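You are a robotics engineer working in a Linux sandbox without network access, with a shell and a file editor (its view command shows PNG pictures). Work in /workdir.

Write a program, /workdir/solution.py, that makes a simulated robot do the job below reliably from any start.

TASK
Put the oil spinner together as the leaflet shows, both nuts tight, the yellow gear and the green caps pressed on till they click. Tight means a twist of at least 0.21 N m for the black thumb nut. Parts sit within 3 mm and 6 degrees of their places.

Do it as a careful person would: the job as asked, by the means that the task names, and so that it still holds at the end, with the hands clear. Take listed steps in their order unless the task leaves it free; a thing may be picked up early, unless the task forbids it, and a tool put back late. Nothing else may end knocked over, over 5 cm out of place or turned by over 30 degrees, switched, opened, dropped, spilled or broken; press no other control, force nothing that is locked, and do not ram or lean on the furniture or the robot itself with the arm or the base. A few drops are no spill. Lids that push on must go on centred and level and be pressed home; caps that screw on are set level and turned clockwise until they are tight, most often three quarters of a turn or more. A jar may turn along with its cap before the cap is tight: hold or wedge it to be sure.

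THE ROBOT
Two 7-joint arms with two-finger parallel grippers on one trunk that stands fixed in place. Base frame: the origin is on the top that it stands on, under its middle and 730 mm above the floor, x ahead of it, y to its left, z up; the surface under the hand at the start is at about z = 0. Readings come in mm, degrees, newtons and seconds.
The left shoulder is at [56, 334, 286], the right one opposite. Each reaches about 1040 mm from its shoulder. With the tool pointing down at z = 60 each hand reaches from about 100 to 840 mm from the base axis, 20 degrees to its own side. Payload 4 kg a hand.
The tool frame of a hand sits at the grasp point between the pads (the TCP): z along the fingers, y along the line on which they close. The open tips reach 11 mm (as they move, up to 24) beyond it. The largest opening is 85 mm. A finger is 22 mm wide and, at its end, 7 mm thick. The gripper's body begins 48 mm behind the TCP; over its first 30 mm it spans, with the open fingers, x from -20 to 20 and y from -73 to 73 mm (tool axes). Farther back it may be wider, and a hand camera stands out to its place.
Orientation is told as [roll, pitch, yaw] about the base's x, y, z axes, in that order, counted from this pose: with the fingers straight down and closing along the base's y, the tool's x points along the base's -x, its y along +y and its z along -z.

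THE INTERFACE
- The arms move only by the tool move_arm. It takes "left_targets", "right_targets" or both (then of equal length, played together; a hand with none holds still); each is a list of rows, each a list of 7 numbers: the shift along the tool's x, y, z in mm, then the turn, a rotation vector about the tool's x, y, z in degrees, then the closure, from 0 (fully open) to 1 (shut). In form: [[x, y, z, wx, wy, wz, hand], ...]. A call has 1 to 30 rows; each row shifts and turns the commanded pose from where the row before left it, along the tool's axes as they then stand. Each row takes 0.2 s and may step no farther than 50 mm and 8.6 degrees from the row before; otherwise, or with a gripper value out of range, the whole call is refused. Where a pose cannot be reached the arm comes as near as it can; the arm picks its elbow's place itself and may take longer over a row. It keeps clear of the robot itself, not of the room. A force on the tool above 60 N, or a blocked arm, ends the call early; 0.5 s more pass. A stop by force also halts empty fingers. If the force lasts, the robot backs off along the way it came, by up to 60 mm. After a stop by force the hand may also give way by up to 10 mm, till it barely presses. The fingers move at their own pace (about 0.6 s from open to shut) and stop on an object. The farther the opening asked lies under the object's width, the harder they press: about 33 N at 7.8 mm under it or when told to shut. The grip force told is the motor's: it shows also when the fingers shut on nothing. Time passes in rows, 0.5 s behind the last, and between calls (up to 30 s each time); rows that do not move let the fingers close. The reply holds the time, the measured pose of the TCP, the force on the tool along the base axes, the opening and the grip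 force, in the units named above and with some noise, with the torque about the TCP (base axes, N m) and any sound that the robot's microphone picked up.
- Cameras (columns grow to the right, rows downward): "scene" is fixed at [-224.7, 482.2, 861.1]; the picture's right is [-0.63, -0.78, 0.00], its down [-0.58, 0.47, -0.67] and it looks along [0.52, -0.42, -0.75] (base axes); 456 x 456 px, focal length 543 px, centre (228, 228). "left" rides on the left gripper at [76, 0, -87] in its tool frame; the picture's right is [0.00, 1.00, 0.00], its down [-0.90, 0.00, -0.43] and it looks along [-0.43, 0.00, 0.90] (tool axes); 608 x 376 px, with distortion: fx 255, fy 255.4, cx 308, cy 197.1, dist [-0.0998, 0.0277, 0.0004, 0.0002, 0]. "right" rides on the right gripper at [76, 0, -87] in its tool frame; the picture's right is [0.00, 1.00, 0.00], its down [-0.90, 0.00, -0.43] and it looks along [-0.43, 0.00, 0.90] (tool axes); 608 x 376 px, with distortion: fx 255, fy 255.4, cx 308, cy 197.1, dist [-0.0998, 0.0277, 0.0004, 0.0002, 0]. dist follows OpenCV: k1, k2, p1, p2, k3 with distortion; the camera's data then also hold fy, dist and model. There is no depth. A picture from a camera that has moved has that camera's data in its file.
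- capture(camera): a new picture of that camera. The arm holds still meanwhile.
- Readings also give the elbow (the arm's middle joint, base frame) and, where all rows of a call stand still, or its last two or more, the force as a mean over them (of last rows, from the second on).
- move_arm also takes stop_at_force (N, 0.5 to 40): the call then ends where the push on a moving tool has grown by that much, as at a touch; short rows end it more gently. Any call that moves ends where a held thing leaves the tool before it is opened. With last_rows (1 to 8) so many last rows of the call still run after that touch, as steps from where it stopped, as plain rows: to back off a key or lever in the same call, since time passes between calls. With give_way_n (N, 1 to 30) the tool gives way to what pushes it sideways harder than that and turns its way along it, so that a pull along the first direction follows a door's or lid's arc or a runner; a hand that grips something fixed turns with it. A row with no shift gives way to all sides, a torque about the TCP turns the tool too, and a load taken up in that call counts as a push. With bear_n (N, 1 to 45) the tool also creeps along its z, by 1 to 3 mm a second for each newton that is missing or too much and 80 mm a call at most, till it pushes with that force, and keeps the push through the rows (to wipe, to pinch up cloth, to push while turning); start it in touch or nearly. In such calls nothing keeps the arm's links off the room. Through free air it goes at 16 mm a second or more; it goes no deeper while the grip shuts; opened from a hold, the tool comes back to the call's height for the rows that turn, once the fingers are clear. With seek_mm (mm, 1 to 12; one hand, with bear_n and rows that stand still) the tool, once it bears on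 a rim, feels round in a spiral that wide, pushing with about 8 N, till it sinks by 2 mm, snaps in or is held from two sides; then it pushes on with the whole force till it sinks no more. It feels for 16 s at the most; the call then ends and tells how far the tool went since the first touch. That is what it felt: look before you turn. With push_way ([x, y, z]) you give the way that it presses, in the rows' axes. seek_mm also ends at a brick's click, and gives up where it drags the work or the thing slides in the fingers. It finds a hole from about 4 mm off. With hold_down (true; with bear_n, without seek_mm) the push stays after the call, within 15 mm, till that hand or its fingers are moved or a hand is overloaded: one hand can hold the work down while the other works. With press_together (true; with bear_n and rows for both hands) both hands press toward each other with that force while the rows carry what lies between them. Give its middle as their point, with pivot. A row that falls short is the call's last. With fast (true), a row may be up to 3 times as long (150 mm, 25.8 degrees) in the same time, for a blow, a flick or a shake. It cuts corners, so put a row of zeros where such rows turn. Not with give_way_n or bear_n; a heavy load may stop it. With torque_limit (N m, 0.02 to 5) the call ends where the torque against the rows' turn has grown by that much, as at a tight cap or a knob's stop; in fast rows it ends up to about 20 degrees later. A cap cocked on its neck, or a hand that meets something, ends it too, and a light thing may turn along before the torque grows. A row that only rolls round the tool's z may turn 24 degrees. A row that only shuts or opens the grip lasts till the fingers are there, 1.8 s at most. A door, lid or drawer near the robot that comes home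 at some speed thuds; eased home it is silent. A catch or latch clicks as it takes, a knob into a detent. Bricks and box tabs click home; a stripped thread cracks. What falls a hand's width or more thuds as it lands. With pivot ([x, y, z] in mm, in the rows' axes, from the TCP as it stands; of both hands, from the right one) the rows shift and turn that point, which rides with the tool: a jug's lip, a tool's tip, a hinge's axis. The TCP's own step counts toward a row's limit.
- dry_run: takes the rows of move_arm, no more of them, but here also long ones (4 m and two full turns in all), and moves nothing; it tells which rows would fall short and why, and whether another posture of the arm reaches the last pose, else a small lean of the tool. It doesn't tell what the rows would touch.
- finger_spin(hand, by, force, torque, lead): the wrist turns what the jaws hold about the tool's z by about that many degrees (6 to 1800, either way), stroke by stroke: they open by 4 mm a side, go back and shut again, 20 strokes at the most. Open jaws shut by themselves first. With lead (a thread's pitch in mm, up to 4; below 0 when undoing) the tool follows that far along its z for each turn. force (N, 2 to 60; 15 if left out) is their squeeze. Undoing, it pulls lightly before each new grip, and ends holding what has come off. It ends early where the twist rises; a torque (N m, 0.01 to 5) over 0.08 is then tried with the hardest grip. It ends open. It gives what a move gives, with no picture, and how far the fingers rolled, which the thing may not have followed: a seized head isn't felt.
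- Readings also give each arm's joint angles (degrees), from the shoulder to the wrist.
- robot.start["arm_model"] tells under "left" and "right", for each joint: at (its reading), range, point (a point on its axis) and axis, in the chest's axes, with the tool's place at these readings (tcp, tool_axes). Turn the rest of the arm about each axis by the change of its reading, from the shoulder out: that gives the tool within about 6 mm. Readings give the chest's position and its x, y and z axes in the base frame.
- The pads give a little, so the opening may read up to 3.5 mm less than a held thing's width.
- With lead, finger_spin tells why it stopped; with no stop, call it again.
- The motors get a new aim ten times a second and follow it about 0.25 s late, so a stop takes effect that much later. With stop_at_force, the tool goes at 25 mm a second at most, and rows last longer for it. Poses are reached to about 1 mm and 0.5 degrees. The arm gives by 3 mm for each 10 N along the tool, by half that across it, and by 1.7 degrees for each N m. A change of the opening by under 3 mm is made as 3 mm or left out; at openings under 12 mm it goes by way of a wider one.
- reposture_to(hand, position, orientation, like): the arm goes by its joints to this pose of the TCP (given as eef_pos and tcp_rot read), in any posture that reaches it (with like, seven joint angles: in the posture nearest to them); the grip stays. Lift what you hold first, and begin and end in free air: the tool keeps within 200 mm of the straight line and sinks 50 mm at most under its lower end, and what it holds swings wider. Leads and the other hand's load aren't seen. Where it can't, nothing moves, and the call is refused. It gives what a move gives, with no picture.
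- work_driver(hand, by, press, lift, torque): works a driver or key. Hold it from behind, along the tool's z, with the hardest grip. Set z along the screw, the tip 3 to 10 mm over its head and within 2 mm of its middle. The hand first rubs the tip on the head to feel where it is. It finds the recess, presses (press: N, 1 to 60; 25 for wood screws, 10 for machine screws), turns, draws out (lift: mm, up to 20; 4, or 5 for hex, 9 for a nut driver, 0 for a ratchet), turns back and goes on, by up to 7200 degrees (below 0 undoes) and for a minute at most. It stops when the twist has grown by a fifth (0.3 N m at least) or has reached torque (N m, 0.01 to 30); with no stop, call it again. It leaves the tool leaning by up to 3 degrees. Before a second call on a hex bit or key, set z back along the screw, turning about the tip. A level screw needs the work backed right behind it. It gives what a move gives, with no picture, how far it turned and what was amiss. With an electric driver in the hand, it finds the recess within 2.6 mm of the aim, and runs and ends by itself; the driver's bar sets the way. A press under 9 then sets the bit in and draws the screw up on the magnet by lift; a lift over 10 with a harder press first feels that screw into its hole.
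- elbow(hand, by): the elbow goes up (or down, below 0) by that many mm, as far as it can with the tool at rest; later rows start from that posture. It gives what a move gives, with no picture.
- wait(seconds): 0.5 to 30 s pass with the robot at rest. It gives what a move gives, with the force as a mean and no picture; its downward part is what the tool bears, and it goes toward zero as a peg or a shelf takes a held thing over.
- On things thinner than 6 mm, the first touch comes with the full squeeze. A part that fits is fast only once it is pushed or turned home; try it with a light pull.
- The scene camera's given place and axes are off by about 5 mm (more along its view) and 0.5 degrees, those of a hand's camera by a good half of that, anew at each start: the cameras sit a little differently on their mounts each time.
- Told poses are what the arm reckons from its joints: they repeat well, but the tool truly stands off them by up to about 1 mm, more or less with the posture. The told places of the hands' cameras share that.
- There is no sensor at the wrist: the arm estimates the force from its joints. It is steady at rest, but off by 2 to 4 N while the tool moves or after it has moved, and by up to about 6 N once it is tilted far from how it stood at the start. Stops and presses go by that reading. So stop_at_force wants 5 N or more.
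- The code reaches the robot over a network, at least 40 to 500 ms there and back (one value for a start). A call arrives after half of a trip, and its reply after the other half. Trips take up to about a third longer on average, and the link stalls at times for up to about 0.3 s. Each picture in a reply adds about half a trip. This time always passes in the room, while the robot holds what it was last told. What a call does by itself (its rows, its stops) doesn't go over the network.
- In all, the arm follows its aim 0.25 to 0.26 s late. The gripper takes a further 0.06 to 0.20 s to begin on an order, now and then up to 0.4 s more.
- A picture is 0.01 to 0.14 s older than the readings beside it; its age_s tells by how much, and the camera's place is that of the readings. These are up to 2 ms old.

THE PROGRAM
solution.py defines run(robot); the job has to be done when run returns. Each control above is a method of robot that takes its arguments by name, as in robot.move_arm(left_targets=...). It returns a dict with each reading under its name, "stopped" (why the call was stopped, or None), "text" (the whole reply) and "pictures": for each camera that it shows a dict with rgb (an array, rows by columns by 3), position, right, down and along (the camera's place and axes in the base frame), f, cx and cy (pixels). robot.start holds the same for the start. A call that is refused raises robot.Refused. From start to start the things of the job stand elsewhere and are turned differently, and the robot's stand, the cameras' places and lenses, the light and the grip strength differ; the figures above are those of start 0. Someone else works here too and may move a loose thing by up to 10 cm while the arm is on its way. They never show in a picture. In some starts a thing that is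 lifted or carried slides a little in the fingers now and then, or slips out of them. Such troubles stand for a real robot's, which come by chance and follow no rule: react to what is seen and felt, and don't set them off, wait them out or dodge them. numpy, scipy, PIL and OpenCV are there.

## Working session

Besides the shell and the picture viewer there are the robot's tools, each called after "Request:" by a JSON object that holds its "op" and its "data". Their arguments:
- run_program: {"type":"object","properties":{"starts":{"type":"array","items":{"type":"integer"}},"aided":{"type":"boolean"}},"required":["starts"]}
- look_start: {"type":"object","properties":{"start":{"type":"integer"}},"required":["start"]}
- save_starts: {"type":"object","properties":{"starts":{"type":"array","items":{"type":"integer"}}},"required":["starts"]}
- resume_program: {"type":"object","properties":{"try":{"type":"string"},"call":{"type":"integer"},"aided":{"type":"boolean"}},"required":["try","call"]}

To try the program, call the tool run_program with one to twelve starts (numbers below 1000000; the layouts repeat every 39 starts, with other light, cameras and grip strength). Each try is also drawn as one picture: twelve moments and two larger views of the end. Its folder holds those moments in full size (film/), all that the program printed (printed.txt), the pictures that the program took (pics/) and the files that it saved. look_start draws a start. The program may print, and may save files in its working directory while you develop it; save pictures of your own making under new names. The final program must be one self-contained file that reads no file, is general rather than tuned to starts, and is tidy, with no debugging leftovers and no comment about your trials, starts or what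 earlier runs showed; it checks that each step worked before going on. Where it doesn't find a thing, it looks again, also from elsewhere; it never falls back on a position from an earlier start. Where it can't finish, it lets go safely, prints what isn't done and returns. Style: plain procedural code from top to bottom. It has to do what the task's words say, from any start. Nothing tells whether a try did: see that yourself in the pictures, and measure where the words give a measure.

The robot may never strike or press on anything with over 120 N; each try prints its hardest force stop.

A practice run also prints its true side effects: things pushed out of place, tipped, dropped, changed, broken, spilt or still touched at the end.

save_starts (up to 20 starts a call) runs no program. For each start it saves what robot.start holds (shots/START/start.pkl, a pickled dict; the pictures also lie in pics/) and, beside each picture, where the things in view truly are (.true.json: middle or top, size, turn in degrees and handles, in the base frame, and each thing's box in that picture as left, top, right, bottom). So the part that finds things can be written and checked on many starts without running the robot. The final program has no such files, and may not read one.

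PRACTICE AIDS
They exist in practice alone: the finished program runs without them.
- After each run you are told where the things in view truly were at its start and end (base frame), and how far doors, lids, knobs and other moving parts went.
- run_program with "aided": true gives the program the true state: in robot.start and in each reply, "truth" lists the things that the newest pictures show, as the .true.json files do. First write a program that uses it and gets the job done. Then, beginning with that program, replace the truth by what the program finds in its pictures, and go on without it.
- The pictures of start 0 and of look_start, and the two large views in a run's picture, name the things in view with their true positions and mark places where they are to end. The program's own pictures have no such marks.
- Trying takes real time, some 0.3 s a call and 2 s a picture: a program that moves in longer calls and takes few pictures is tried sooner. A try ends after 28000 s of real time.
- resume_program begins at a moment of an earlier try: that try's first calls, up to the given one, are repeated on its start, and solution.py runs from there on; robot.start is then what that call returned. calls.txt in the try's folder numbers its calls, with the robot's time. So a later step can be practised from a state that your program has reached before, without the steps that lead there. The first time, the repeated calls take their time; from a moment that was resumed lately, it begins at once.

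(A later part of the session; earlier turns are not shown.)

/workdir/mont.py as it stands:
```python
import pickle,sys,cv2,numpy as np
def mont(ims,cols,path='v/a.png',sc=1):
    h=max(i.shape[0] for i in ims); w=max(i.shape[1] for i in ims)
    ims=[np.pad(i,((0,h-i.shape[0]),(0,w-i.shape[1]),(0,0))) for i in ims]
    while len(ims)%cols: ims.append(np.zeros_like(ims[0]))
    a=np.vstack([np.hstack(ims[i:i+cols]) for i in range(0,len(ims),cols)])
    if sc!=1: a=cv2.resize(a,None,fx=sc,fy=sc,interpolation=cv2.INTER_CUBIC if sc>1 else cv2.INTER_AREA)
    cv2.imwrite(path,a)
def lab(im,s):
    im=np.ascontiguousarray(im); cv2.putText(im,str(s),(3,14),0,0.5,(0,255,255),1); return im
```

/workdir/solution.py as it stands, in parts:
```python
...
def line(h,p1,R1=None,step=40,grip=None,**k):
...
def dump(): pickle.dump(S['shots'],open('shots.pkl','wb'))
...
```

View /workdir/v/a.png

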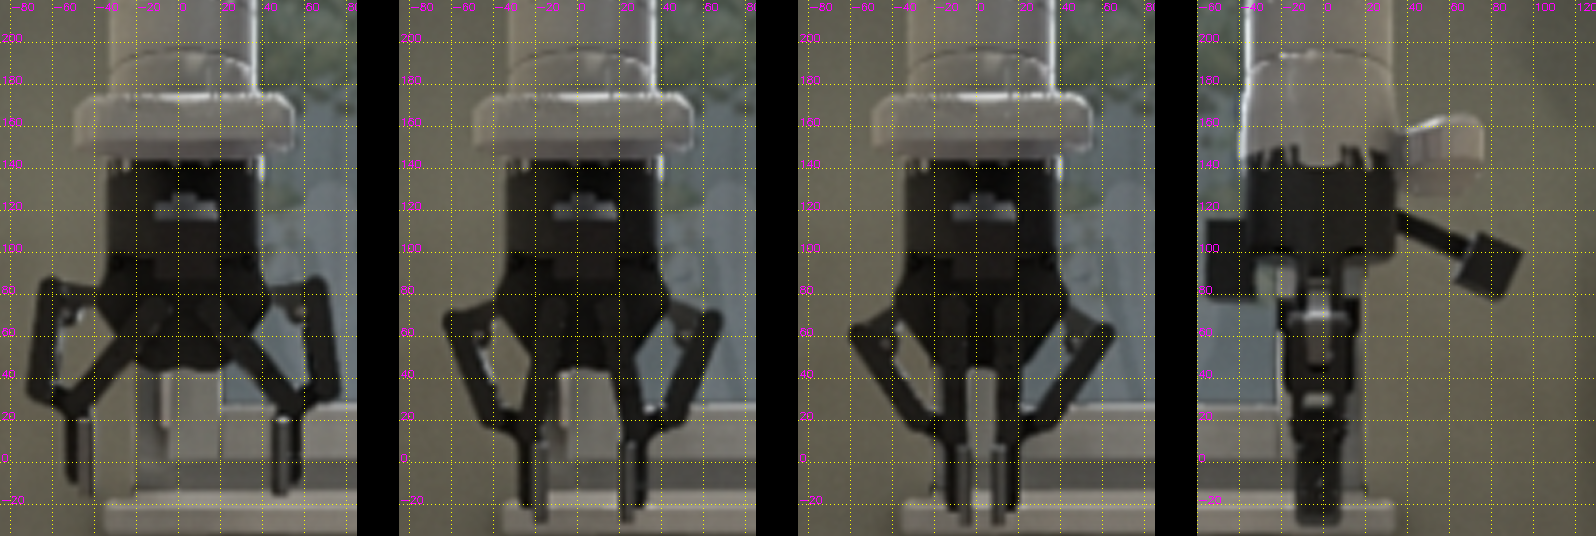

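```bash
mkdir -p /workdir/src && cd /workdir/src && cat > p0_head.py <<'E'
"""Puts the oil spinner together as its leaflet shows.

Lengths are in mm, angles in degrees, forces in N. A pose is a 4 x 4 matrix in the base frame.
A part's own frame has its origin in the middle of its underside.
"""
import cv2
import numpy as np
from scipy.spatial.transform import Rotation

HANDS = ("left", "right")
UP = np.array([0.0, 0.0, 1.0])
TOOL_DOWN = np.diag([-1.0, 1.0, -1.0])

state = {}    # the robot, its last reading, and what is known of its arms and cameras
things = []   # the parts found so far: kind, pose, and the seat that they have been put on


class Trouble(Exception):
    """A step did not work as planned."""


# ---------------------------------------------------------------- the parts' shapes

def cylinder(r, z0, z1, x=0.0, bore=0.0, bevel=0.0, edges="top foot side"):
    return dict(r=r, z0=z0, z1=z1, x=x, bore=bore, bevel=bevel, edges=edges.split())


def block(length, width, z0, z1, bevel=0.0):
    return dict(half=(length / 2, width / 2), z0=z0, z1=z1, x=0.0, bevel=bevel, edges=["top"])


def hole(r, z, x=0.0):
    return dict(r=r, z0=z, z1=z, x=x, bore=0.0, bevel=0.0, edges=["hole"])


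POST_X, SPINDLE_X, WHITE_X, CRANK_X, HANDLE_X = 121.0, -30.0, -1.0, 48.0, 21.0

SHAPES = {
    "base": [block(278, 110, 0, 10, bevel=2.5),
             cylinder(10, 10, 128, -POST_X, edges="side"), cylinder(10, 10, 128, POST_X, edges="side"),
             cylinder(4.3, 128, 154, -POST_X, edges="side"), cylinder(4.3, 128, 154, POST_X, edges="side"),
             cylinder(10, 10, 36, SPINDLE_X, edges="side"), cylinder(4, 36, 64, SPINDLE_X, edges="side")],
    "pad": [cylinder(28, 0, 10, edges="top"), hole(10.8, 10)],
    "tub": [cylinder(70.5, 0, 74, bore=67.5, bevel=1.0, edges="top bore"), cylinder(68, 0, 3, edges="")],
    "bush": [cylinder(11, 0, 10, edges="top side"), hole(4.6, 10)],
    "basket": [cylinder(55.5, 0, 50, bore=53, bevel=1.0, edges="top"), cylinder(54, 0, 3, edges=""),
               cylinder(8, 3, 40, edges=""), cylinder(4, 40, 100, edges="")],
    "lid": [cylinder(72, 0, 8, edges="top"), cylinder(15, 8, 26, edges="top foot side")],
    "bridge": [block(274, 32, 0, 12), hole(4.8, 12, -POST_X), hole(4.8, 12, POST_X), hole(4.8, 12, SPINDLE_X),
               cylinder(4, 12, 38, WHITE_X, edges=""), cylinder(4, 12, 38, CRANK_X, edges="")],
    "nut": [cylinder(14.3, 6, 16, edges="top"), cylinder(10, 0, 6, edges=""), hole(4.2, 16)],
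    "yellow": [cylinder(10.5, 0, 12, edges="foot side"), cylinder(8, 12, 23, bevel=2.5, edges="top side")],
    "white": [cylinder(16.3, 0, 12, edges="top"), hole(4.4, 12)],
    "crank": [cylinder(30.3, 0, 12, edges="top"), hole(4.4, 12), cylinder(7, 12, 46, HANDLE_X, bevel=2.0)],
    "cap": [cylinder(8, 0, 18, bevel=2.5)],
}
COUNT = {kind: 2 if kind in ("nut", "cap") else 1 for kind in SHAPES}


# ---------------------------------------------------------------- poses

def make_pose(position, rotation=np.eye(3)):
    pose = np.eye(4)
    pose[:3, :3], pose[:3, 3] = rotation, position
    return pose


def turn(axis, angle):
    return Rotation.from_euler(axis, angle, degrees=True).as_matrix()


def level_pose(x, y, z=0.0, yaw=0.0):
    return make_pose([x, y, z], turn("z", yaw))


def tool_axes(yaw, tilt=0.0):
    """The tool pointing down, turned by yaw, then leant by tilt about the line on which it closes."""
    return turn("z", yaw) @ TOOL_DOWN @ turn("y", tilt)


def yaw_of(pose):
    return float(np.degrees(np.arctan2(-pose[0, 1], pose[1, 1])))


def wrap(angle):
    return (angle + 180.0) % 360.0 - 180.0


def shifted(pose, x=0.0, y=0.0, z=0.0):
    return make_pose(pose[:3, 3] + [x, y, z], pose[:3, :3])


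def carry(pose, points):
    return np.asarray(points) @ pose[:3, :3].T + pose[:3, 3]


def unit(vectors):
    return vectors / (np.linalg.norm(vectors, axis=-1, keepdims=True) + 1e-12)


def apart(a, b):
    """The distance between two poses, seen from above."""
    return float(np.linalg.norm(a[:2, 3] - b[:2, 3]))
E
cat > p1_arm.py <<'E'


# ---------------------------------------------------------------- the arms and what is in their way

CELL, MAP_LOW, MAP_SIZE = 2.0, np.array([-300.0, -900.0]), (620, 1150)
MAST = [((0, 0, 0), (0, 0, 95), 62), ((-95, 0, 115), (40, 0, 115), 40),
        ((-11, 2, 126), (-54, 212, 610), 22), ((-54, 212, 610), (-54, 212, 790), 50)]
PARKED = [0.0, 0.0, 0.0, 30.0, 0.0, 62.0]


def read_arms():
    """Takes the shoulders, link lengths and joint senses from the robot's own model."""
    start = state["robot"].start
    for hand in HANDS:
        model = start["arm_model"][hand]
        point = np.array(model["point"] + [model["tcp"]]) + start["chest position"]
        state[hand] = dict(
            shoulder=np.array([point[0, 0], point[0, 1], point[1, 2]]),
            links=[np.linalg.norm(point[b] - point[a]) for a, b in ((1, 3), (3, 5), (5, 7))],
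            sense=np.sign(model["axis"][0][2]), opening=85.0, parked=False, mount=np.zeros(6), calibrated=False)


def other(hand):
    return HANDS[1 - HANDS.index(hand)]


def tool(hand):
    reading = state["reading"]
    return make_pose(reading[hand + "_eef_pos"], turn("xyz", reading[hand + "_tcp_rot"]) @ TOOL_DOWN)


def opening(hand):
    return state["reading"][hand + "_opening"]


def finger_reach(width):
    """How far the finger tips reach beyond the TCP at an opening."""
    return 57.15 * np.cos(np.arcsin(width / 114.3 - 0.084)) - 32.0


def hand_blocks(width):
    """The hand as boxes (low corner, high corner) in the tool frame."""
    half, tip = width / 2, finger_reach(width)
    boxes = [((-20, -42, -100), (20, 42, -46)), ((-40, -40, -200), (40, 40, -96)), ((-56, -20, -120), (-38, 20, -80)),
             ((40, -15, -120), (96, 15, -79)), ((36, -47, -170), (78, 47, -133))]
    for x, y0, y1, z0, z1 in ((11, half, half + 7.5, tip - 6, tip), (11, half, half + 14, tip - 40, tip - 6),
                              (19, half, half + 33, tip - 60, tip - 39),
                              (19, half, min(half + 46, 75), tip - 76, tip - 60),
                              (19, half, max(half + 33, 65), tip - 100, tip - 76)):
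        boxes += [((-x, y0, z0), (x, y1, z1)), ((-x, -y1, z0), (x, -y0, z1))]
    return np.array(boxes, float)


def box_points(low, high, step=7.0):
    axes = [np.linspace(a, b, int(np.ceil((b - a) / step)) + 1) for a, b in zip(low, high)]
    points = np.stack(np.meshgrid(*axes), -1).reshape(-1, 3)
    return points[((points == low) | (points == high)).any(1)]


def hand_points(width):
    return np.vstack([box_points(low, high, 7.0 if high[2] > -90 else 12.0) for low, high in hand_blocks(width)])


def part_points(kind):
    """Points on a part's underside and top."""
    points = []
    for solid in SHAPES[kind]:
        x, y = solid.get("half") or (solid["r"], solid["r"])
        grid = box_points((-x, -y, 0), (x, y, 0), 6.0)
        if "r" in solid:
            grid *= np.minimum(1, solid["r"] / (np.linalg.norm(grid, axis=1, keepdims=True) + 1e-9))
        points += [grid + [solid["x"], 0, solid["z0"]], grid + [solid["x"], 0, solid["z1"]]]
    return np.vstack(points)


def cells(points):
    index = np.round((np.asarray(points)[..., :2] - MAP_LOW) / CELL).astype(int)
    return np.clip(index[..., 0], 0, MAP_SIZE[0] - 1), np.clip(index[..., 1], 0, MAP_SIZE[1] - 1)


def disc(radius):
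    n = int(round(radius / CELL))
    return cv2.getStructuringElement(cv2.MORPH_ELLIPSE, (2 * n + 1, 2 * n + 1))


def draw_part(heights, kind, pose):
    """Raises a height map to a part's solids."""
    around = np.radians(np.arange(0, 360, 10))
    ring = np.stack([np.cos(around), np.sin(around), 0 * around], 1)
    for solid in SHAPES[kind]:
        if "half" in solid:
            outline = np.array([[1, 1, 0], [1, -1, 0], [-1, -1, 0], [-1, 1, 0]]) * [*solid["half"], 0]
        else:
            outline = ring * solid["r"]
        points = carry(pose, np.vstack([outline + [solid["x"], 0, z] for z in (solid["z0"], solid["z1"])]))
        corners = cv2.convexHull(np.stack(cells(points)[::-1], 1).astype(np.int32))
        mask = np.zeros(MAP_SIZE, np.uint8)
        if solid.get("bore") and pose[2, 2] > 0.99:
            cv2.polylines(mask, [corners], True, 1, 2)
        else:
            cv2.fillConvexPoly(mask, corners, 1)
        np.maximum(heights, points[:, 2].max(), out=heights, where=mask > 0)


def height_map(without=()):
    """How high things stand over each cell of the table."""
    heights = state["clutter"].copy()
    for thing in things:
        if not any(thing is skipped for skipped in without):
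            draw_part(heights, thing["kind"], thing["pose"])
    return heights


def postures(hand, poses):
    """Joint angles, elbows and wrists for tool poses, with the elbow straight above the arm's line."""
    arm = state[hand]
    upper, fore, last = arm["links"]
    wrist = poses[:, :3, 3] - last * poses[:, :3, 2]
    offset = wrist - arm["shoulder"]
    span = np.linalg.norm(offset, axis=1)
    swing = np.arctan2(offset[:, 1], offset[:, 0])
    bend = np.pi - np.arccos(np.clip((upper ** 2 + fore ** 2 - span ** 2) / (2 * upper * fore), -1, 1))
    lean = np.arccos(offset[:, 2] / span) - np.arccos(
        np.clip((upper ** 2 + span ** 2 - fore ** 2) / (2 * upper * span), -1, 1))
    forearm = Rotation.from_euler("ZY", np.stack([swing, lean + bend], 1)).as_matrix()
    rest = forearm.transpose(0, 2, 1) @ poses[:, :3, :3] @ np.diag([-1.0, -1.0, 1.0])
    twist = np.arctan(rest[:, 1, 2] / (rest[:, 0, 2] + 1e-9)) * (np.hypot(rest[:, 0, 2], rest[:, 1, 2]) > 0.03)
    rest = Rotation.from_euler("Z", -twist[:, None]).as_matrix() @ rest
    nod, roll = np.arctan2(rest[:, 0, 2], rest[:, 2, 2]), np.arctan2(rest[:, 1, 0], rest[:, 1, 1])
    sense = arm["sense"]
    joints = np.degrees(np.stack([sense * swing, lean, 0 * lean, bend, -sense * twist, nod, -sense * roll], 1))
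    elbow = arm["shoulder"] + upper * np.stack(
        [np.sin(lean) * np.cos(swing), np.sin(lean) * np.sin(swing), np.cos(lean)], 1)
    return joints, elbow, wrist


def gap_to_line(points, a, b):
    a, b = np.asarray(a, float), np.asarray(b, float)
    along = np.clip((points - a) @ (b - a) / ((b - a) @ (b - a)), 0, 1)
    return np.linalg.norm(points - a - along[..., None] * (b - a), axis=-1)


def reachable(hand, poses, points, slack=0.0):
    """Which tool poses the arm can take, with its links and the given tool points clear of the robot."""
    poses = np.asarray(poses)
    joints, elbow, wrist = postures(hand, poses)
    low = np.array([-150, -14, -1, 12, -50, -110, -162]) - slack * np.array([5, 6, 0, 3, 45, 4, 9])
    high = np.array([150, 110, 1, 142.5, 50, 110, 162]) + slack * np.array([5, 5, 0, 1.5, 45, 4, 9])
    good = ((joints >= low) & (joints <= high)).all(1)
    shoulder, far = state[hand]["shoulder"], state[other(hand)]["shoulder"]
    share = np.linspace(0, 1, 9)[:, None, None]
    links = np.concatenate([shoulder + share * (elbow - shoulder), elbow + share * (wrist - elbow),
                            wrist + 0.45 * share * (poses[:, :3, 3] - wrist)])
    held = points[::5] @ poses[:, :3, :3].transpose(0, 2, 1) + poses[:, None, :3, 3]
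    margin = 14 - 6 * slack
    for a, b, radius in MAST + [(far * [1, 1, 0], far + 440 * UP, 52)]:
        good &= gap_to_line(links, a, b).min(0) > radius + 46 + margin
        good &= gap_to_line(held, a, b).min(1) > radius + margin
    return good & (gap_to_line(held, shoulder * [1, 1, 0], shoulder).min(1) > 50 + margin)


def headroom(poses, points, heights):
    """For each pose, the least height of the tool points over a height map."""
    placed = points @ poses[:, :3, :3].transpose(0, 2, 1) + poses[:, None, :3, 3]
    return (placed[..., 2] - heights[cells(placed)]).min(1)


def crowding(poses, points, heights):
    """A cost for each tool pose: 0 with room all round, rising as things come near, infinite in touch."""
    poses = np.asarray(poses)
    cost = np.zeros(len(poses))
    for margin, price in ((22, 1.0), (12, 2.0), (6, 5.0), (2, np.inf)):
        cost[headroom(poses, points, cv2.dilate(heights, disc(margin))) < 0.2] += price
    return cost


def plan_route(hand, start, goal, points, heights):
    """Tool poses from start to goal: up, round the shoulder just over what stands there, and down."""
    arm = state[hand]
    upper, fore, last = arm["links"]
    ends = []
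    for pose in (start, goal):
        offset = pose[:3, 3] - last * pose[:3, 2] - arm["shoulder"]
        swing = np.degrees(np.arctan2(offset[1], offset[0]))
        tilt = np.degrees(np.arctan2(pose[2, 0], -pose[2, 2]))
        ends.append([np.hypot(*offset[:2]), swing, offset[2], (yaw_of(pose) - swing) % 360, tilt])
    a, b = np.array(ends)
    length = np.hypot(b[0] - a[0], np.radians(b[1] - a[1]) * max(a[0], b[0]))
    count = int(max(length / 12, abs(b[3] - a[3] + b[1] - a[1]) / 4, abs(b[4] - a[4]) / 2, 2)) + 2
    share = np.linspace(0, 1, count)
    radius, swing, rise, yaw, tilt = (a + share[:, None] * (b - a)).T
    axes = np.array([tool_axes(y + s, t) for y, s, t in zip(yaw, swing, tilt)])
    wide = cv2.dilate(heights, disc(14))
    best = None
    for bulge in (0, -90, 90, -200, 200, -330):
        out = radius + bulge * np.minimum(1, 4 * np.minimum(share, 1 - share))
        up = rise.copy()
        for _ in range(3):
            far = np.sqrt(np.maximum((upper + fore - 5) ** 2 - up ** 2, 0))
            out = np.clip(out, np.minimum(150 + 0.27 * up, far), far)
            up = np.maximum(up, np.sqrt(np.maximum(256 ** 2 - out ** 2, 0)))
            poses = np.tile(np.eye(4), (count, 1, 1))
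            poses[:, :3, :3] = axes
            poses[:, :3, 3] = arm["shoulder"] + last * axes[:, :, 2] + np.stack(
                [out * np.cos(np.radians(swing)), out * np.sin(np.radians(swing)), up], 1)
            lack = np.maximum(0, 16 - headroom(poses, points, wide))
            needed = up + lack
            up = (needed - 14 * np.maximum(0, abs(np.arange(count)[:, None] - np.arange(count)) - 2)).max(1)
        poses[:, 2, 3] += up - (needed - lack)
        cost = up.mean() + 0.15 * abs(bulge)
        if lack.max() < 6 and reachable(hand, poses, points, 1.0).all() and (best is None or cost < best[0]):
            best = cost, poses
        if best and best[0] < rise.mean() + 25:
            break
    if best is None:
        return None
    poses = list(best[1])
    first, final = (shifted(end, z=max(0, near[2, 3] - end[2, 3]) * (1.0 if apart(end, near) < 3 else 0.5))
                    for end, near in ((start, poses[0]), (goal, poses[-1])))
    return [first] + poses + [final, goal]


def command(name, **arguments):
    """Calls the robot and keeps its reading."""
    try:
        reply = getattr(state["robot"], name)(**arguments)
    except state["robot"].Refused as refusal:
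        raise Trouble(f"{name} was refused: {refusal}")
    if "left_eef_pos" in reply:
        state["reading"] = reply
    return reply


def send_rows(hand, rows, **options):
    closure = float(np.clip(1 - state[hand]["opening"] / 85.0, 0, 1))
    for first in range(0, len(rows), 30):
        targets = [[*map(float, row), closure] for row in rows[first:first + 30]]
        reply = command("move_arm", **{hand + "_targets": targets}, **options)
        if reply["stopped"] or "out of reach" in reply["text"]:
            break
    return reply


def rows_through(start, poses, step):
    """Rows that lead through the poses; short stretches that run on straight are joined."""
    def between(a, b):
        relative = np.linalg.inv(a) @ b
        return relative[:3, 3], Rotation.from_matrix(relative[:3, :3]).as_rotvec(degrees=True)

    rows, here, index = [], start, 0
    while index < len(poses):
        while index + 1 < len(poses):
            shift, spin = between(here, poses[index + 1])
            bend = gap_to_line(poses[index][:3, 3], here[:3, 3] + 1e-6, poses[index + 1][:3, 3])
            if np.linalg.norm(shift) > step or np.linalg.norm(spin) > 8.4 or bend > 1.5:
                break
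            index += 1
        shift, spin = between(here, poses[index])
        parts = int(np.ceil(max(np.linalg.norm(shift) / step, np.linalg.norm(spin) / 8.4, 1)))
        for part in range(parts):
            rows.append([*Rotation.from_rotvec(-spin * part / parts, degrees=True).apply(shift / parts), *spin / parts])
        here, index = poses[index], index + 1
    return rows


def follow(hand, poses, step=40.0):
    """Moves through free air, and checks that the tool has arrived."""
    reply = send_rows(hand, rows_through(tool(hand), poses, step))
    error = np.linalg.inv(tool(hand)) @ poses[-1]
    if reply["stopped"] or np.linalg.norm(error[:3, 3]) > 5 or np.trace(error[:3, :3]) < 2.997:
        raise Trouble(f"the {hand} hand did not arrive ({reply['stopped'] or 'out of reach'})")


def settle(hand, goal, within=0.4):
    """Corrects what the arm has left over on its way to a pose."""
    for _ in range(5):
        if apart(tool(hand), goal) < within and abs(tool(hand)[2, 3] - goal[2, 3]) < 2 * within:
            break
        follow(hand, [goal])


def set_fingers(hand, width):
    state[hand]["opening"] = float(np.clip(width, 0, 85))
    send_rows(hand, [[0] * 6])


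def reposture(hand, pose, joints):
    angles = Rotation.from_matrix(pose[:3, :3] @ TOOL_DOWN).as_euler("xyz", degrees=True)
    reply = command("reposture_to", hand=hand, position=pose[:3, 3].tolist(), orientation=angles.tolist(),
                    like=[float(angle) for angle in joints])
    if reply["stopped"]:
        raise Trouble(f"the {hand} arm was stopped: {reply['stopped']}")


def park(hand):
    """Stands the arm upright, out of the other arm's way and out of the scene camera's view."""
    arm = state[hand]
    if arm["parked"]:
        return
    here = tool(hand)
    roll = float(np.clip(state["reading"][hand + "_joint angles"][6], -150, 150))
    if here[2, 3] < 245 or abs(state["reading"][hand + "_joint angles"][2]) < 25:
        swing = np.degrees(np.arctan2(*(here[:2, 3] - arm["shoulder"][:2])[::-1]))
        travel(hand, ready_pose(hand, np.clip((yaw_of(here) - swing) % 360, 30, 330)))
        roll = state["reading"][hand + "_joint angles"][6]
    pose = make_pose(arm["shoulder"])
    for angle, length in zip(PARKED[1::2], arm["links"]):
        pose = pose @ make_pose([0, 0, 0], turn("y", angle)) @ make_pose([0, 0, length])
    reposture(hand, pose @ make_pose([0, 0, 0], turn("z", 180 - arm["sense"] * roll)), PARKED + [roll])
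    arm["parked"] = True


def ready_pose(hand, yaw):
    """High over the table in front of the shoulder, a little toward the robot's middle."""
    x, y, _ = state[hand]["shoulder"]
    return make_pose([x + 310, 0.85 * y, 320], tool_axes(yaw - np.sign(y) * 9))


def wake(hand, yaw=180.0):
    """Makes this arm the one that works; the other one is parked."""
    park(other(hand))
    if state[hand]["parked"]:
        pose = ready_pose(hand, np.clip(yaw % 360, 40, 320))
        reposture(hand, pose, postures(hand, pose[None])[0][0])
        state[hand]["parked"] = False


def load_points(hand):
    """The hand's points together with those of the part that it holds."""
    points = hand_points(max(opening(hand), state[hand]["opening"]))
    if state["held"]:
        points = np.vstack([points, carry(state["held"]["in_hand"], part_points(state["held"]["kind"]))])
    return points


def travel(hand, goal):
    """Takes the hand, with what it holds, to a pose over all that stands between."""
    if state[hand]["parked"]:
        swing = np.degrees(np.arctan2(*(goal[:2, 3] - state[hand]["shoulder"][:2])[::-1]))
        wake(hand, yaw_of(goal) - swing)
    route = plan_route(hand, tool(hand), goal, load_points(hand), height_map([state["held"]]))
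    if route is None:
        raise Trouble(f"the {hand} hand has no way to {np.round(goal[:3, 3])}")
    follow(hand, route, 30.0 if state["held"] else 45.0)
E
cd /workdir && cat > d_common.py <<'E'


# ---- dev only
import pickle, time
AB={'spinner base':'base','red rubber pad':'pad','steel tub':'tub','brass bush':'bush','sieve basket':'basket','clear lid':'lid','blue gear bridge':'bridge','white gear':'white','orange crank wheel':'crank','small yellow gear':'yellow','black thumb nut':'nut','green axle cap':'cap','leaflet':'leaf'}
SHOTS=[]
def d_init(robot):
    state.update(robot=robot, reading=robot.start, held=None, clutter=np.zeros(MAP_SIZE,np.float32))
    read_arms()
def d_truth(tr):
    for t in tr:
        k=AB.get(t['name'])
        if k in SHAPES:
            p=level_pose(t['centre'][0],t['centre'][1],t['foot_top_z'][0],t['yaw'])
            if not any(x['kind']==k and (COUNT[k]==1 or apart(x['pose'],p)<5) for x in things): things.append(dict(kind=k,pose=p,seat=None))
        elif k=='leaf':
            state['leaf']=t['centre']
            X,Y=np.meshgrid(MAP_LOW[0]+CELL*np.arange(MAP_SIZE[0]),MAP_LOW[1]+CELL*np.arange(MAP_SIZE[1]),indexing='ij')
            h=np.clip((X-t['centre'][0]+110)*1.75,0,270)*(abs(Y-t['centre'][1])<220)
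            state['clutter']=np.maximum(state['clutter'],h).astype(np.float32)
def d_snap(cam,tag=''):
    r=state['robot'].capture(camera=cam); pic=r['pictures'][cam]
    SHOTS.append(dict(tag=tag,hand=cam,pic=pic,r={k:v for k,v in state['reading'].items() if k not in('pictures','text','arm_model','truth')},truth=r.get('truth')))
    if r.get('truth'): d_truth(r['truth'])
    return pic
def d_dump(): pickle.dump(SHOTS,open('shots.pkl','wb'))
def brief(h,tag=''):
    r=state['reading']; print(tag,h,'t',r['t'],'p',r[h+'_eef_pos'],'rot',r[h+'_tcp_rot'],'F',r[h+'_force'],'op',r[h+'_opening'],r[h+'_grasp_force'],'stop',r['stopped'])
E
cat > x1.py <<'E'
def run(robot):
    d_init(robot); d_truth(robot.start['truth'])
    log=open('log.txt','w')
    try:
        for h in HANDS: park(h)
        d_snap('scene','scene')
        ymax=[t for t in things if t['kind']=='basket'][0]['pose'][1,3]+20
        for h in HANDS:
            sh=state[h]['shoulder']; pts=hand_points(85)
            for sw in ([75,45,15,-15,-45,-75] if h=='left' else [60,30,0,-30,-60,-90]):
                p=sh*[1,1,0]+[330*np.cos(np.radians(sw)),330*np.sin(np.radians(sw)),300]
                g=make_pose(p,tool_axes(sw+(90 if h=='left' else 270)))
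                if p[1]>ymax or not reachable(h,[g],pts)[0]: continue
                try: travel(h,g); d_snap(h,'survey')
                except Trouble as e: print(e,file=log)
            # close views
            for t in sorted(things,key=lambda t:t['pose'][1,3]):
                c=t['pose'][:3,3]
                if (np.linalg.norm(c[:2]-sh[:2])>np.linalg.norm(c[:2]-state[other(h)]['shoulder'][:2]))!=(t['kind'] in('bush','yellow')) and t['kind']!='bridge': continue
                top=max(s['z1'] for s in SHAPES[t['kind']])
                H=height_map()
                for want,dz in ([(0,110),(120,110),(240,110),(60,230)] if t['kind']=='bridge' else [(np.random.uniform(0,360),60)]):
                    G=np.array([make_pose(c*[1,1,0]+[0,0,top+dz]-tool_axes(y)[:,0]*25,tool_axes(y)) for y in range(0,360,15)])
                    cost=crowding(G,pts,H)+np.where(reachable(h,G,pts),0,np.inf)+abs(wrap(np.arange(0,360,15)-want))/30
                    if not np.isfinite(cost.min()): print('no view',t['kind'],h,file=log); continue
                    try: travel(h,G[cost.argmin()]); d_snap(h,t['kind'])
                    except Trouble as e: print(e,state['reading']['text'],file=log)
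                    print(t['kind'],np.round(state['reading'][h+'_joint angles']),np.round(postures(h,tool(h)[None])[0][0]),file=log)
            park(h)
    finally:
        d_dump(); log.close()
E
cat src/p0_head.py src/p1_arm.py d_common.py x1.py > solution.py
```

```text
(no output)
```

Request:
{"op": "run_program", "data": {"starts": [0,12], "aided": true}}

```text
start 0: the program ran to its end; ended at 135 s after 65 calls; force stops 0; side effects: none; picture: runs/008_start0/film.png
truly, at the start (base frame, mm): spinner base middle [312.0, 24.0, 77.0], turned -89.0 degrees; red rubber pad middle [222.0, -201.0, 5.0], turned 47.0 degrees; steel tub middle [297.0, 314.0, 37.0], turned 72.0 degrees; brass bush middle [200.0, -94.0, 5.0], turned -28.0 degrees; sieve basket middle [486.0, 345.0, 50.0], turned 106.0 degrees; clear lid middle [431.0, -299.0, 13.0], turned 8.0 degrees; blue gear bridge middle [409.0, 18.0, 19.0], turned -90.0 degrees; white gear middle [140.0, 57.0, 6.0], turned -161.0 degrees; orange crank wheel middle [200.0, -327.0, 23.0], turned 20.0 degrees; small yellow gear middle [492.0, 63.0, 12.0], turned -114.0 degrees; black thumb nut middle [153.0, 178.0, 8.0], turned -109.0 degrees; black thumb nut middle [452.0, 196.0, 8.0], turned -67.0 degrees; green axle cap middle [218.0, 117.0, 9.0], turned -2.0 degrees; green axle cap middle [498.0, -91.0, 9.0], turned 94.0 degrees; leaflet middle [634.0, 10.0, 133.0], turned -90.0 degrees
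truly, at the end (base frame, mm): spinner base middle [312.0, 24.0, 77.0], turned -89.0 degrees; red rubber pad middle [222.0, -201.0, 5.0], turned 47.0 degrees; steel tub middle [297.0, 314.0, 37.0], turned 72.0 degrees; brass bush middle [200.0, -94.0, 5.0], turned -28.0 degrees; sieve basket middle [486.0, 345.0, 50.0], turned 106.0 degrees; clear lid middle [431.0, -299.0, 13.0], turned 8.0 degrees; blue gear bridge middle [409.0, 18.0, 19.0], turned -90.0 degrees; white gear middle [140.0, 57.0, 6.0], turned -161.0 degrees; orange crank wheel middle [200.0, -327.0, 23.0], turned 20.0 degrees; small yellow gear middle [492.0, 63.0, 12.0], turned -114.0 degrees; black thumb nut middle [153.0, 178.0, 8.0], turned -109.0 degrees; black thumb nut middle [452.0, 196.0, 8.0], turned -67.0 degrees; green axle cap middle [218.0, 117.0, 9.0], turned -2.0 degrees; green axle cap middle [498.0, -91.0, 9.0], turned 94.0 degrees

start 12: the program ran to its end; ended at 168 s after 67 calls; force stops 0; side effects: none; picture: runs/008_start12/film.png
truly, at the start (base frame, mm): spinner base middle [159.0, 666.0, 77.0], turned 134.0 degrees; red rubber pad middle [187.0, 411.0, 5.0], turned -65.0 degrees; steel tub middle [257.0, 998.0, 37.0], turned -9.0 degrees; brass bush middle [214.0, 333.0, 5.0], turned -74.0 degrees; sieve basket middle [416.0, 846.0, 50.0], turned -90.0 degrees; clear lid middle [482.0, 299.0, 13.0], turned 178.0 degrees; blue gear bridge middle [424.0, 599.0, 19.0], turned -78.0 degrees; white gear middle [230.0, 278.0, 6.0], turned 108.0 degrees; orange crank wheel middle [336.0, 311.0, 23.0], turned 1.0 degrees; small yellow gear middle [274.0, 386.0, 12.0], turned 106.0 degrees; black thumb nut middle [563.0, 879.0, 8.0], turned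 -90.0 degrees; black thumb nut middle [325.0, 481.0, 8.0], turned -59.0 degrees; green axle cap middle [448.0, 417.0, 9.0], turned 34.0 degrees; green axle cap middle [510.0, 821.0, 9.0], turned 23.0 degrees; pink fried cracker middle [346.0, 120.0, 38.0], turned -90.0 degrees; yellow fried cracker middle [290.0, 120.0, 38.0], turned -90.0 degrees
truly, at the end (base frame, mm): spinner base middle [159.0, 666.0, 77.0], turned 134.0 degrees; red rubber pad middle [187.0, 411.0, 5.0], turned -65.0 degrees; steel tub middle [257.0, 998.0, 37.0], turned -9.0 degrees; brass bush middle [214.0, 333.0, 5.0], turned -74.0 degrees; sieve basket middle [416.0, 846.0, 50.0], turned -90.0 degrees; clear lid middle [482.0, 299.0, 13.0], turned 178.0 degrees; blue gear bridge middle [424.0, 599.0, 19.0], turned -78.0 degrees; white gear middle [230.0, 278.0, 6.0], turned 108.0 degrees; orange crank wheel middle [336.0, 311.0, 23.0], turned 1.0 degrees; small yellow gear middle [274.0, 386.0, 12.0], turned 106.0 degrees; black thumb nut middle [563.0, 879.0, 8.0], turned -90.0 degrees; black thumb nut middle [325.0, 481.0, 8.0], turned -59.0 degrees; green axle cap middle [448.0, 417.0, 9.0], turned 34.0 degrees; green axle cap middle [510.0, 821.0, 9.0], turned 23.0 degrees
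```

```bash
cd /workdir; ls runs; cat runs/*start12/log.txt | cut -c1-250 | head -40
```

```text
003_start0
004_start0
005_start0
006_start3
007_start3
008_start0
008_start12
no view white left
lid [-11.  37. -21. 103.  18.  43. 146.] [  3.  35.   0. 104.  -0.  41. 162.]
crank [ -4.  17.  -4. 134.   2.  29.  89.] [ -1.  17.   0. 134.   0.  29.  91.]
no view pad left
cap [  6.  31.  25. 119. -22.  35.  20.] [-12.  29.   0. 118.  -0.  33.  -2.]
nut [-44.  27. -15. 127.  14.  28. 138.] [-32.  26.   0. 127.   0.  27. 152.]
bridge [   3.   46.   66.   96.  -44.   69. -106.] [ -35.   32.    0.   95.    0.   54. -146.]
bridge [-37.  30.   4.  99.  -2.  52. 102.] [-40.  30.   0.  98.   0.  52.  99.]
bridge [-11.  30.  36. 104. -22.  53.  -4.] [-35.  27.   0. 103.  -0.  50. -24.]
bridge [-41.  25.  -4.  82.   2.  73. 156.] [-38.  25.   0.  82.   0.  73. 158.]
base [-24.  14.  56. 115. -14.  58. -48.] [-70.  10.   0. 113.   0.  56. -66.]
cap [-43.  58.  15.  55. -14.  68.  41.] [-49.  58.   0.  55.  -0.  67.  34.]
basket [-36.  56.  47.  54. -38.  82. -92.] [ -53.   51.    0.   53.    0.   75. -112.]
no view nut left
tub [-74.  68.  11.  22. -10.  91. 108.] [-76.  68.   0.  22.  -0.  90. 106.]
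bush [  86.   72.   41.   32.  -39.   84. -142.] [  77.   70.    0.   31.   -0.   80. -153.]
yellow [ 76.  77.  25.  12. -24.  93. -11.] [ 74.  77.   0.  11.   0.  92. -14.]
no view bridge right
no view bridge right
no view bridge right
no view bridge right
```

```bash
cd /workdir; python3 - <<'E'
s=open('src/p1_arm.py').read()
old=s[s.index('def follow(hand'):s.index('def settle(')]
new='''def raise_elbow(hand):
    """The arm swings its elbow out as the tool turns; this brings it back over the arm's line."""
    _, elbow, _ = postures(hand, tool(hand)[None])
    if np.linalg.norm(elbow[0] - state["reading"][hand + "_elbow"]) > 45:
        command("elbow", hand=hand, by=150)


def follow(hand, poses, step=40.0):
    """Moves through free air, and checks that the tool has arrived."""
    while poses:
        turned = np.cumsum([abs(wrap(yaw_of(b) - yaw_of(a))) for a, b in zip([tool(hand)] + poses, poses)])
        count = max(1, int((turned < 90).sum()))
        stretch, poses = poses[:count], poses[count:]
        reply = send_rows(hand, rows_through(tool(hand), stretch, step))
        error = np.linalg.inv(tool(hand)) @ stretch[-1]
        if reply["stopped"] or np.linalg.norm(error[:3, 3]) > 5 or np.trace(error[:3, :3]) < 2.997:
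            raise Trouble(f"the {hand} hand did not arrive ({reply['stopped'] or 'out of reach'})")
        if turned[count - 1] > 10:
            raise_elbow(hand)


'''
open('src/p1_arm.py','w').write(s.replace(old,new))
s=open('x1.py').read()
s=s.replace("np.round(postures(h,tool(h)[None])[0][0]),file=log)","np.round(postures(h,tool(h)[None])[1][0]-state['reading'][h+'_elbow']),state['reading']['t'],file=log)")
open('x1.py','w').write(s)
E
cat src/p0_head.py src/p1_arm.py d_common.py x1.py > solution.py
python3 -c "
from mont import *
S=pickle.load(open('runs/008_start0/shots.pkl','rb'))
mont([lab(s['pic']['rgb'][:376,:,::-1],s['hand']) for s in S if s['tag'] in('scene','survey')],4,sc=0.6)"
```

```text
(no output)
```

View /workdir/v/a.png

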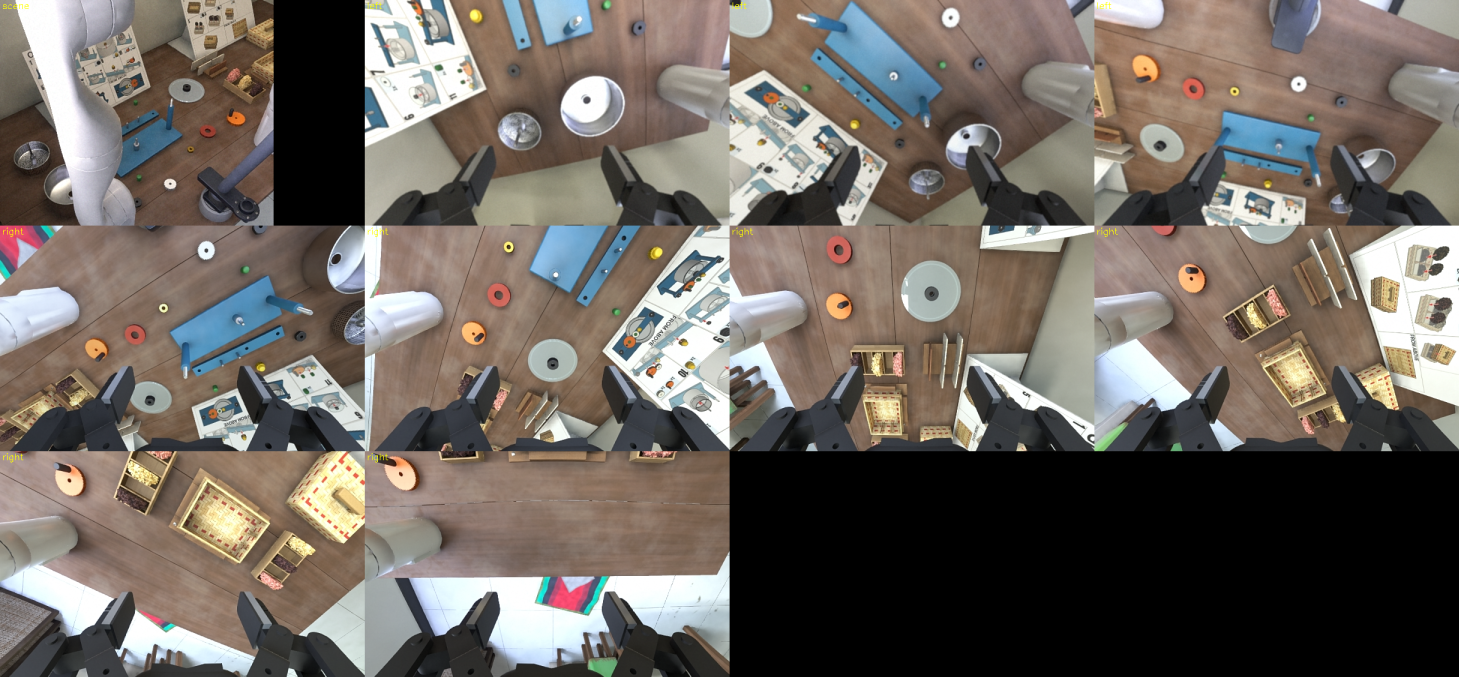

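Request:
{"op": "run_program", "data": {"starts": [6,17], "aided": true}}

```text
start 6: the program ran to its end; ended at 172 s after 95 calls; force stops 0; side effects: none; picture: runs/009_start6/film.png
truly, at the start (base frame, mm): spinner base middle [216.0, -23.0, 77.0], turned 176.0 degrees; red rubber pad middle [130.0, -149.0, 5.0], turned 76.0 degrees; steel tub middle [252.0, 310.0, 37.0], turned -14.0 degrees; brass bush middle [224.0, -125.0, 5.0], turned -68.0 degrees; sieve basket middle [490.0, 206.0, 50.0], turned 92.0 degrees; clear lid middle [418.0, -339.0, 13.0], turned -81.0 degrees; blue gear bridge middle [418.0, -28.0, 19.0], turned -88.0 degrees; white gear middle [160.0, -437.0, 6.0], turned 115.0 degrees; orange crank wheel middle [235.0, -350.0, 23.0], turned -122.0 degrees; small yellow gear middle [303.0, -195.0, 12.0], turned 2.0 degrees; black thumb nut middle [217.0, 127.0, 8.0], turned 119.0 degrees; black thumb nut middle [483.0, 19.0, 8.0], turned 11.0 degrees; green axle cap middle [402.0, 213.0, 9.0], turned -124.0 degrees; green axle cap middle [353.0, -160.0, 9.0], turned -71.0 degrees; leaflet middle [634.0, -90.0, 133.0], turned -90.0 degrees
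truly, at the end (base frame, mm): spinner base middle [216.0, -23.0, 77.0], turned 176.0 degrees; red rubber pad middle [130.0, -149.0, 5.0], turned 76.0 degrees; steel tub middle [252.0, 310.0, 37.0], turned -14.0 degrees; brass bush middle [224.0, -125.0, 5.0], turned -68.0 degrees; sieve basket middle [490.0, 206.0, 50.0], turned 92.0 degrees; clear lid middle [418.0, -339.0, 13.0], turned -81.0 degrees; blue gear bridge middle [418.0, -28.0, 19.0], turned -88.0 degrees; white gear middle [160.0, -437.0, 6.0], turned 115.0 degrees; orange crank wheel middle [235.0, -350.0, 23.0], turned -122.0 degrees; small yellow gear middle [303.0, -195.0, 12.0], turned 2.0 degrees; black thumb nut middle [217.0, 127.0, 8.0], turned 119.0 degrees; black thumb nut middle [483.0, 19.0, 8.0], turned 11.0 degrees; green axle cap middle [402.0, 213.0, 9.0], turned -124.0 degrees; green axle cap middle [353.0, -160.0, 9.0], turned -71.0 degrees

start 17: the program ran to its end; ended at 195 s after 105 calls; force stops 0; side effects: none; picture: runs/009_start17/film.png
truly, at the start (base frame, mm): spinner base middle [207.0, -127.0, 77.0], turned -111.0 degrees; red rubber pad middle [169.0, -338.0, 5.0], turned -97.0 degrees; steel tub middle [132.0, 151.0, 37.0], turned -6.0 degrees; brass bush middle [430.0, -470.0, 5.0], turned 117.0 degrees; sieve basket middle [389.0, 285.0, 50.0], turned 110.0 degrees; clear lid middle [447.0, -359.0, 13.0], turned -90.0 degrees; blue gear bridge middle [374.0, -128.0, 19.0], turned -92.0 degrees; white gear middle [136.0, -441.0, 6.0], turned 6.0 degrees; orange crank wheel middle [274.0, -448.0, 23.0], turned 41.0 degrees; small yellow gear middle [484.0, -86.0, 12.0], turned -6.0 degrees; black thumb nut middle [433.0,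 -125.0, 8.0], turned 17.0 degrees; black thumb nut middle [467.0, 76.0, 8.0], turned 75.0 degrees; green axle cap middle [260.0, 89.0, 9.0], turned -173.0 degrees; green axle cap middle [429.0, -261.0, 9.0], turned -110.0 degrees; leaflet middle [634.0, -90.0, 133.0], turned -90.0 degrees; short brown divider middle [432.0, -580.0, 27.0], turned -90.0 degrees
truly, at the end (base frame, mm): spinner base middle [207.0, -127.0, 77.0], turned -111.0 degrees; red rubber pad middle [169.0, -338.0, 5.0], turned -97.0 degrees; steel tub middle [132.0, 151.0, 37.0], turned -6.0 degrees; brass bush middle [430.0, -470.0, 5.0], turned 117.0 degrees; sieve basket middle [389.0, 285.0, 50.0], turned 110.0 degrees; clear lid middle [447.0, -359.0, 13.0], turned -90.0 degrees; blue gear bridge middle [374.0, -128.0, 19.0], turned -92.0 degrees; white gear middle [136.0, -441.0, 6.0], turned 6.0 degrees; orange crank wheel middle [274.0, -448.0, 23.0], turned 41.0 degrees; small yellow gear middle [484.0, -86.0, 12.0], turned -6.0 degrees; black thumb nut middle [433.0, -125.0, 8.0], turned 17.0 degrees; black thumb nut middle [467.0, 76.0, 8.0], turned 75.0 degrees; green axle cap middle [260.0, 89.0, 9.0], turned -173.0 degrees; green axle cap middle [429.0, -261.0, 9.0], turned -110.0 degrees
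```

```bash
cd /workdir; cat runs/*start17/log.txt | cut -c1-250 | head -30; grep -c elbow runs/*start17/calls.txt
```

```text
no view bush left
bridge [ 43.  45. -20.  72.  15.  66. 116.] [-48. -33.   8.] 25.6
bridge [61. 38.  9. 82. -7. 60. 10.] [16. 11.  1.] 30.5
bridge [  66.   43.   15.   74.  -11.   65. -111.] [27. 18.  2.] 37.3
bridge [ 43.  35. -20.  66.  12.  80.  59.] [-41. -27.   6.] 45.8
yellow [  49.   53.    6.   66.   -6.   62. -133.] [8. 7. 1.] 56.9
nut [ 28.  38.  -9. 100.   9.  42. -72.] [-20. -28.   2.] 59.7
cap [  58.   26.    7.  126.   -7.   28. -136.] [10.  8.  0.] 62.6
tub [ 11.   9. -55. 141.  13.  35. 104.] [-47. -23.   4.] 75.8
basket [  26.   17.   18.  118.   -7.   46. -123.] [ 5. 25.  0.] 86.7
crank [ -4.  12.  25. 143. -11.  27. -21.] [-12. -23.   1.] 122.4
no view white right
lid [  11.   32.   20.  112.  -18.   39. -145.] [ -4. -50.   4.] 130.1
no view pad right
cap [-10.  33. -25. 115.  22.  37. 106.] [-12.  75.   9.] 145.2
bridge [ 17.  25. -18. 110.  10.  48. 140.] [-25.  39.   4.] 149.6
bridge [ 62.  23.  34. 114. -17.  48. -79.] [ 38. -56.   7.] 160.5
bridge [ 33.  19.   3. 118.  -2.  44.  32.] [0. 1. 0.] 165.7
bridge [  62.   16.   36.   98.  -10.   69. -144.] [ 25. -42.   4.] 173.8
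base [ 66.  -4.  11. 130.   1.  55. -12.] [-10.   6.  -0.] 180.0
nut [ 46.  35.  20. 108. -18.  40. -90.] [ 27. -45.   5.] 187.4
18
```

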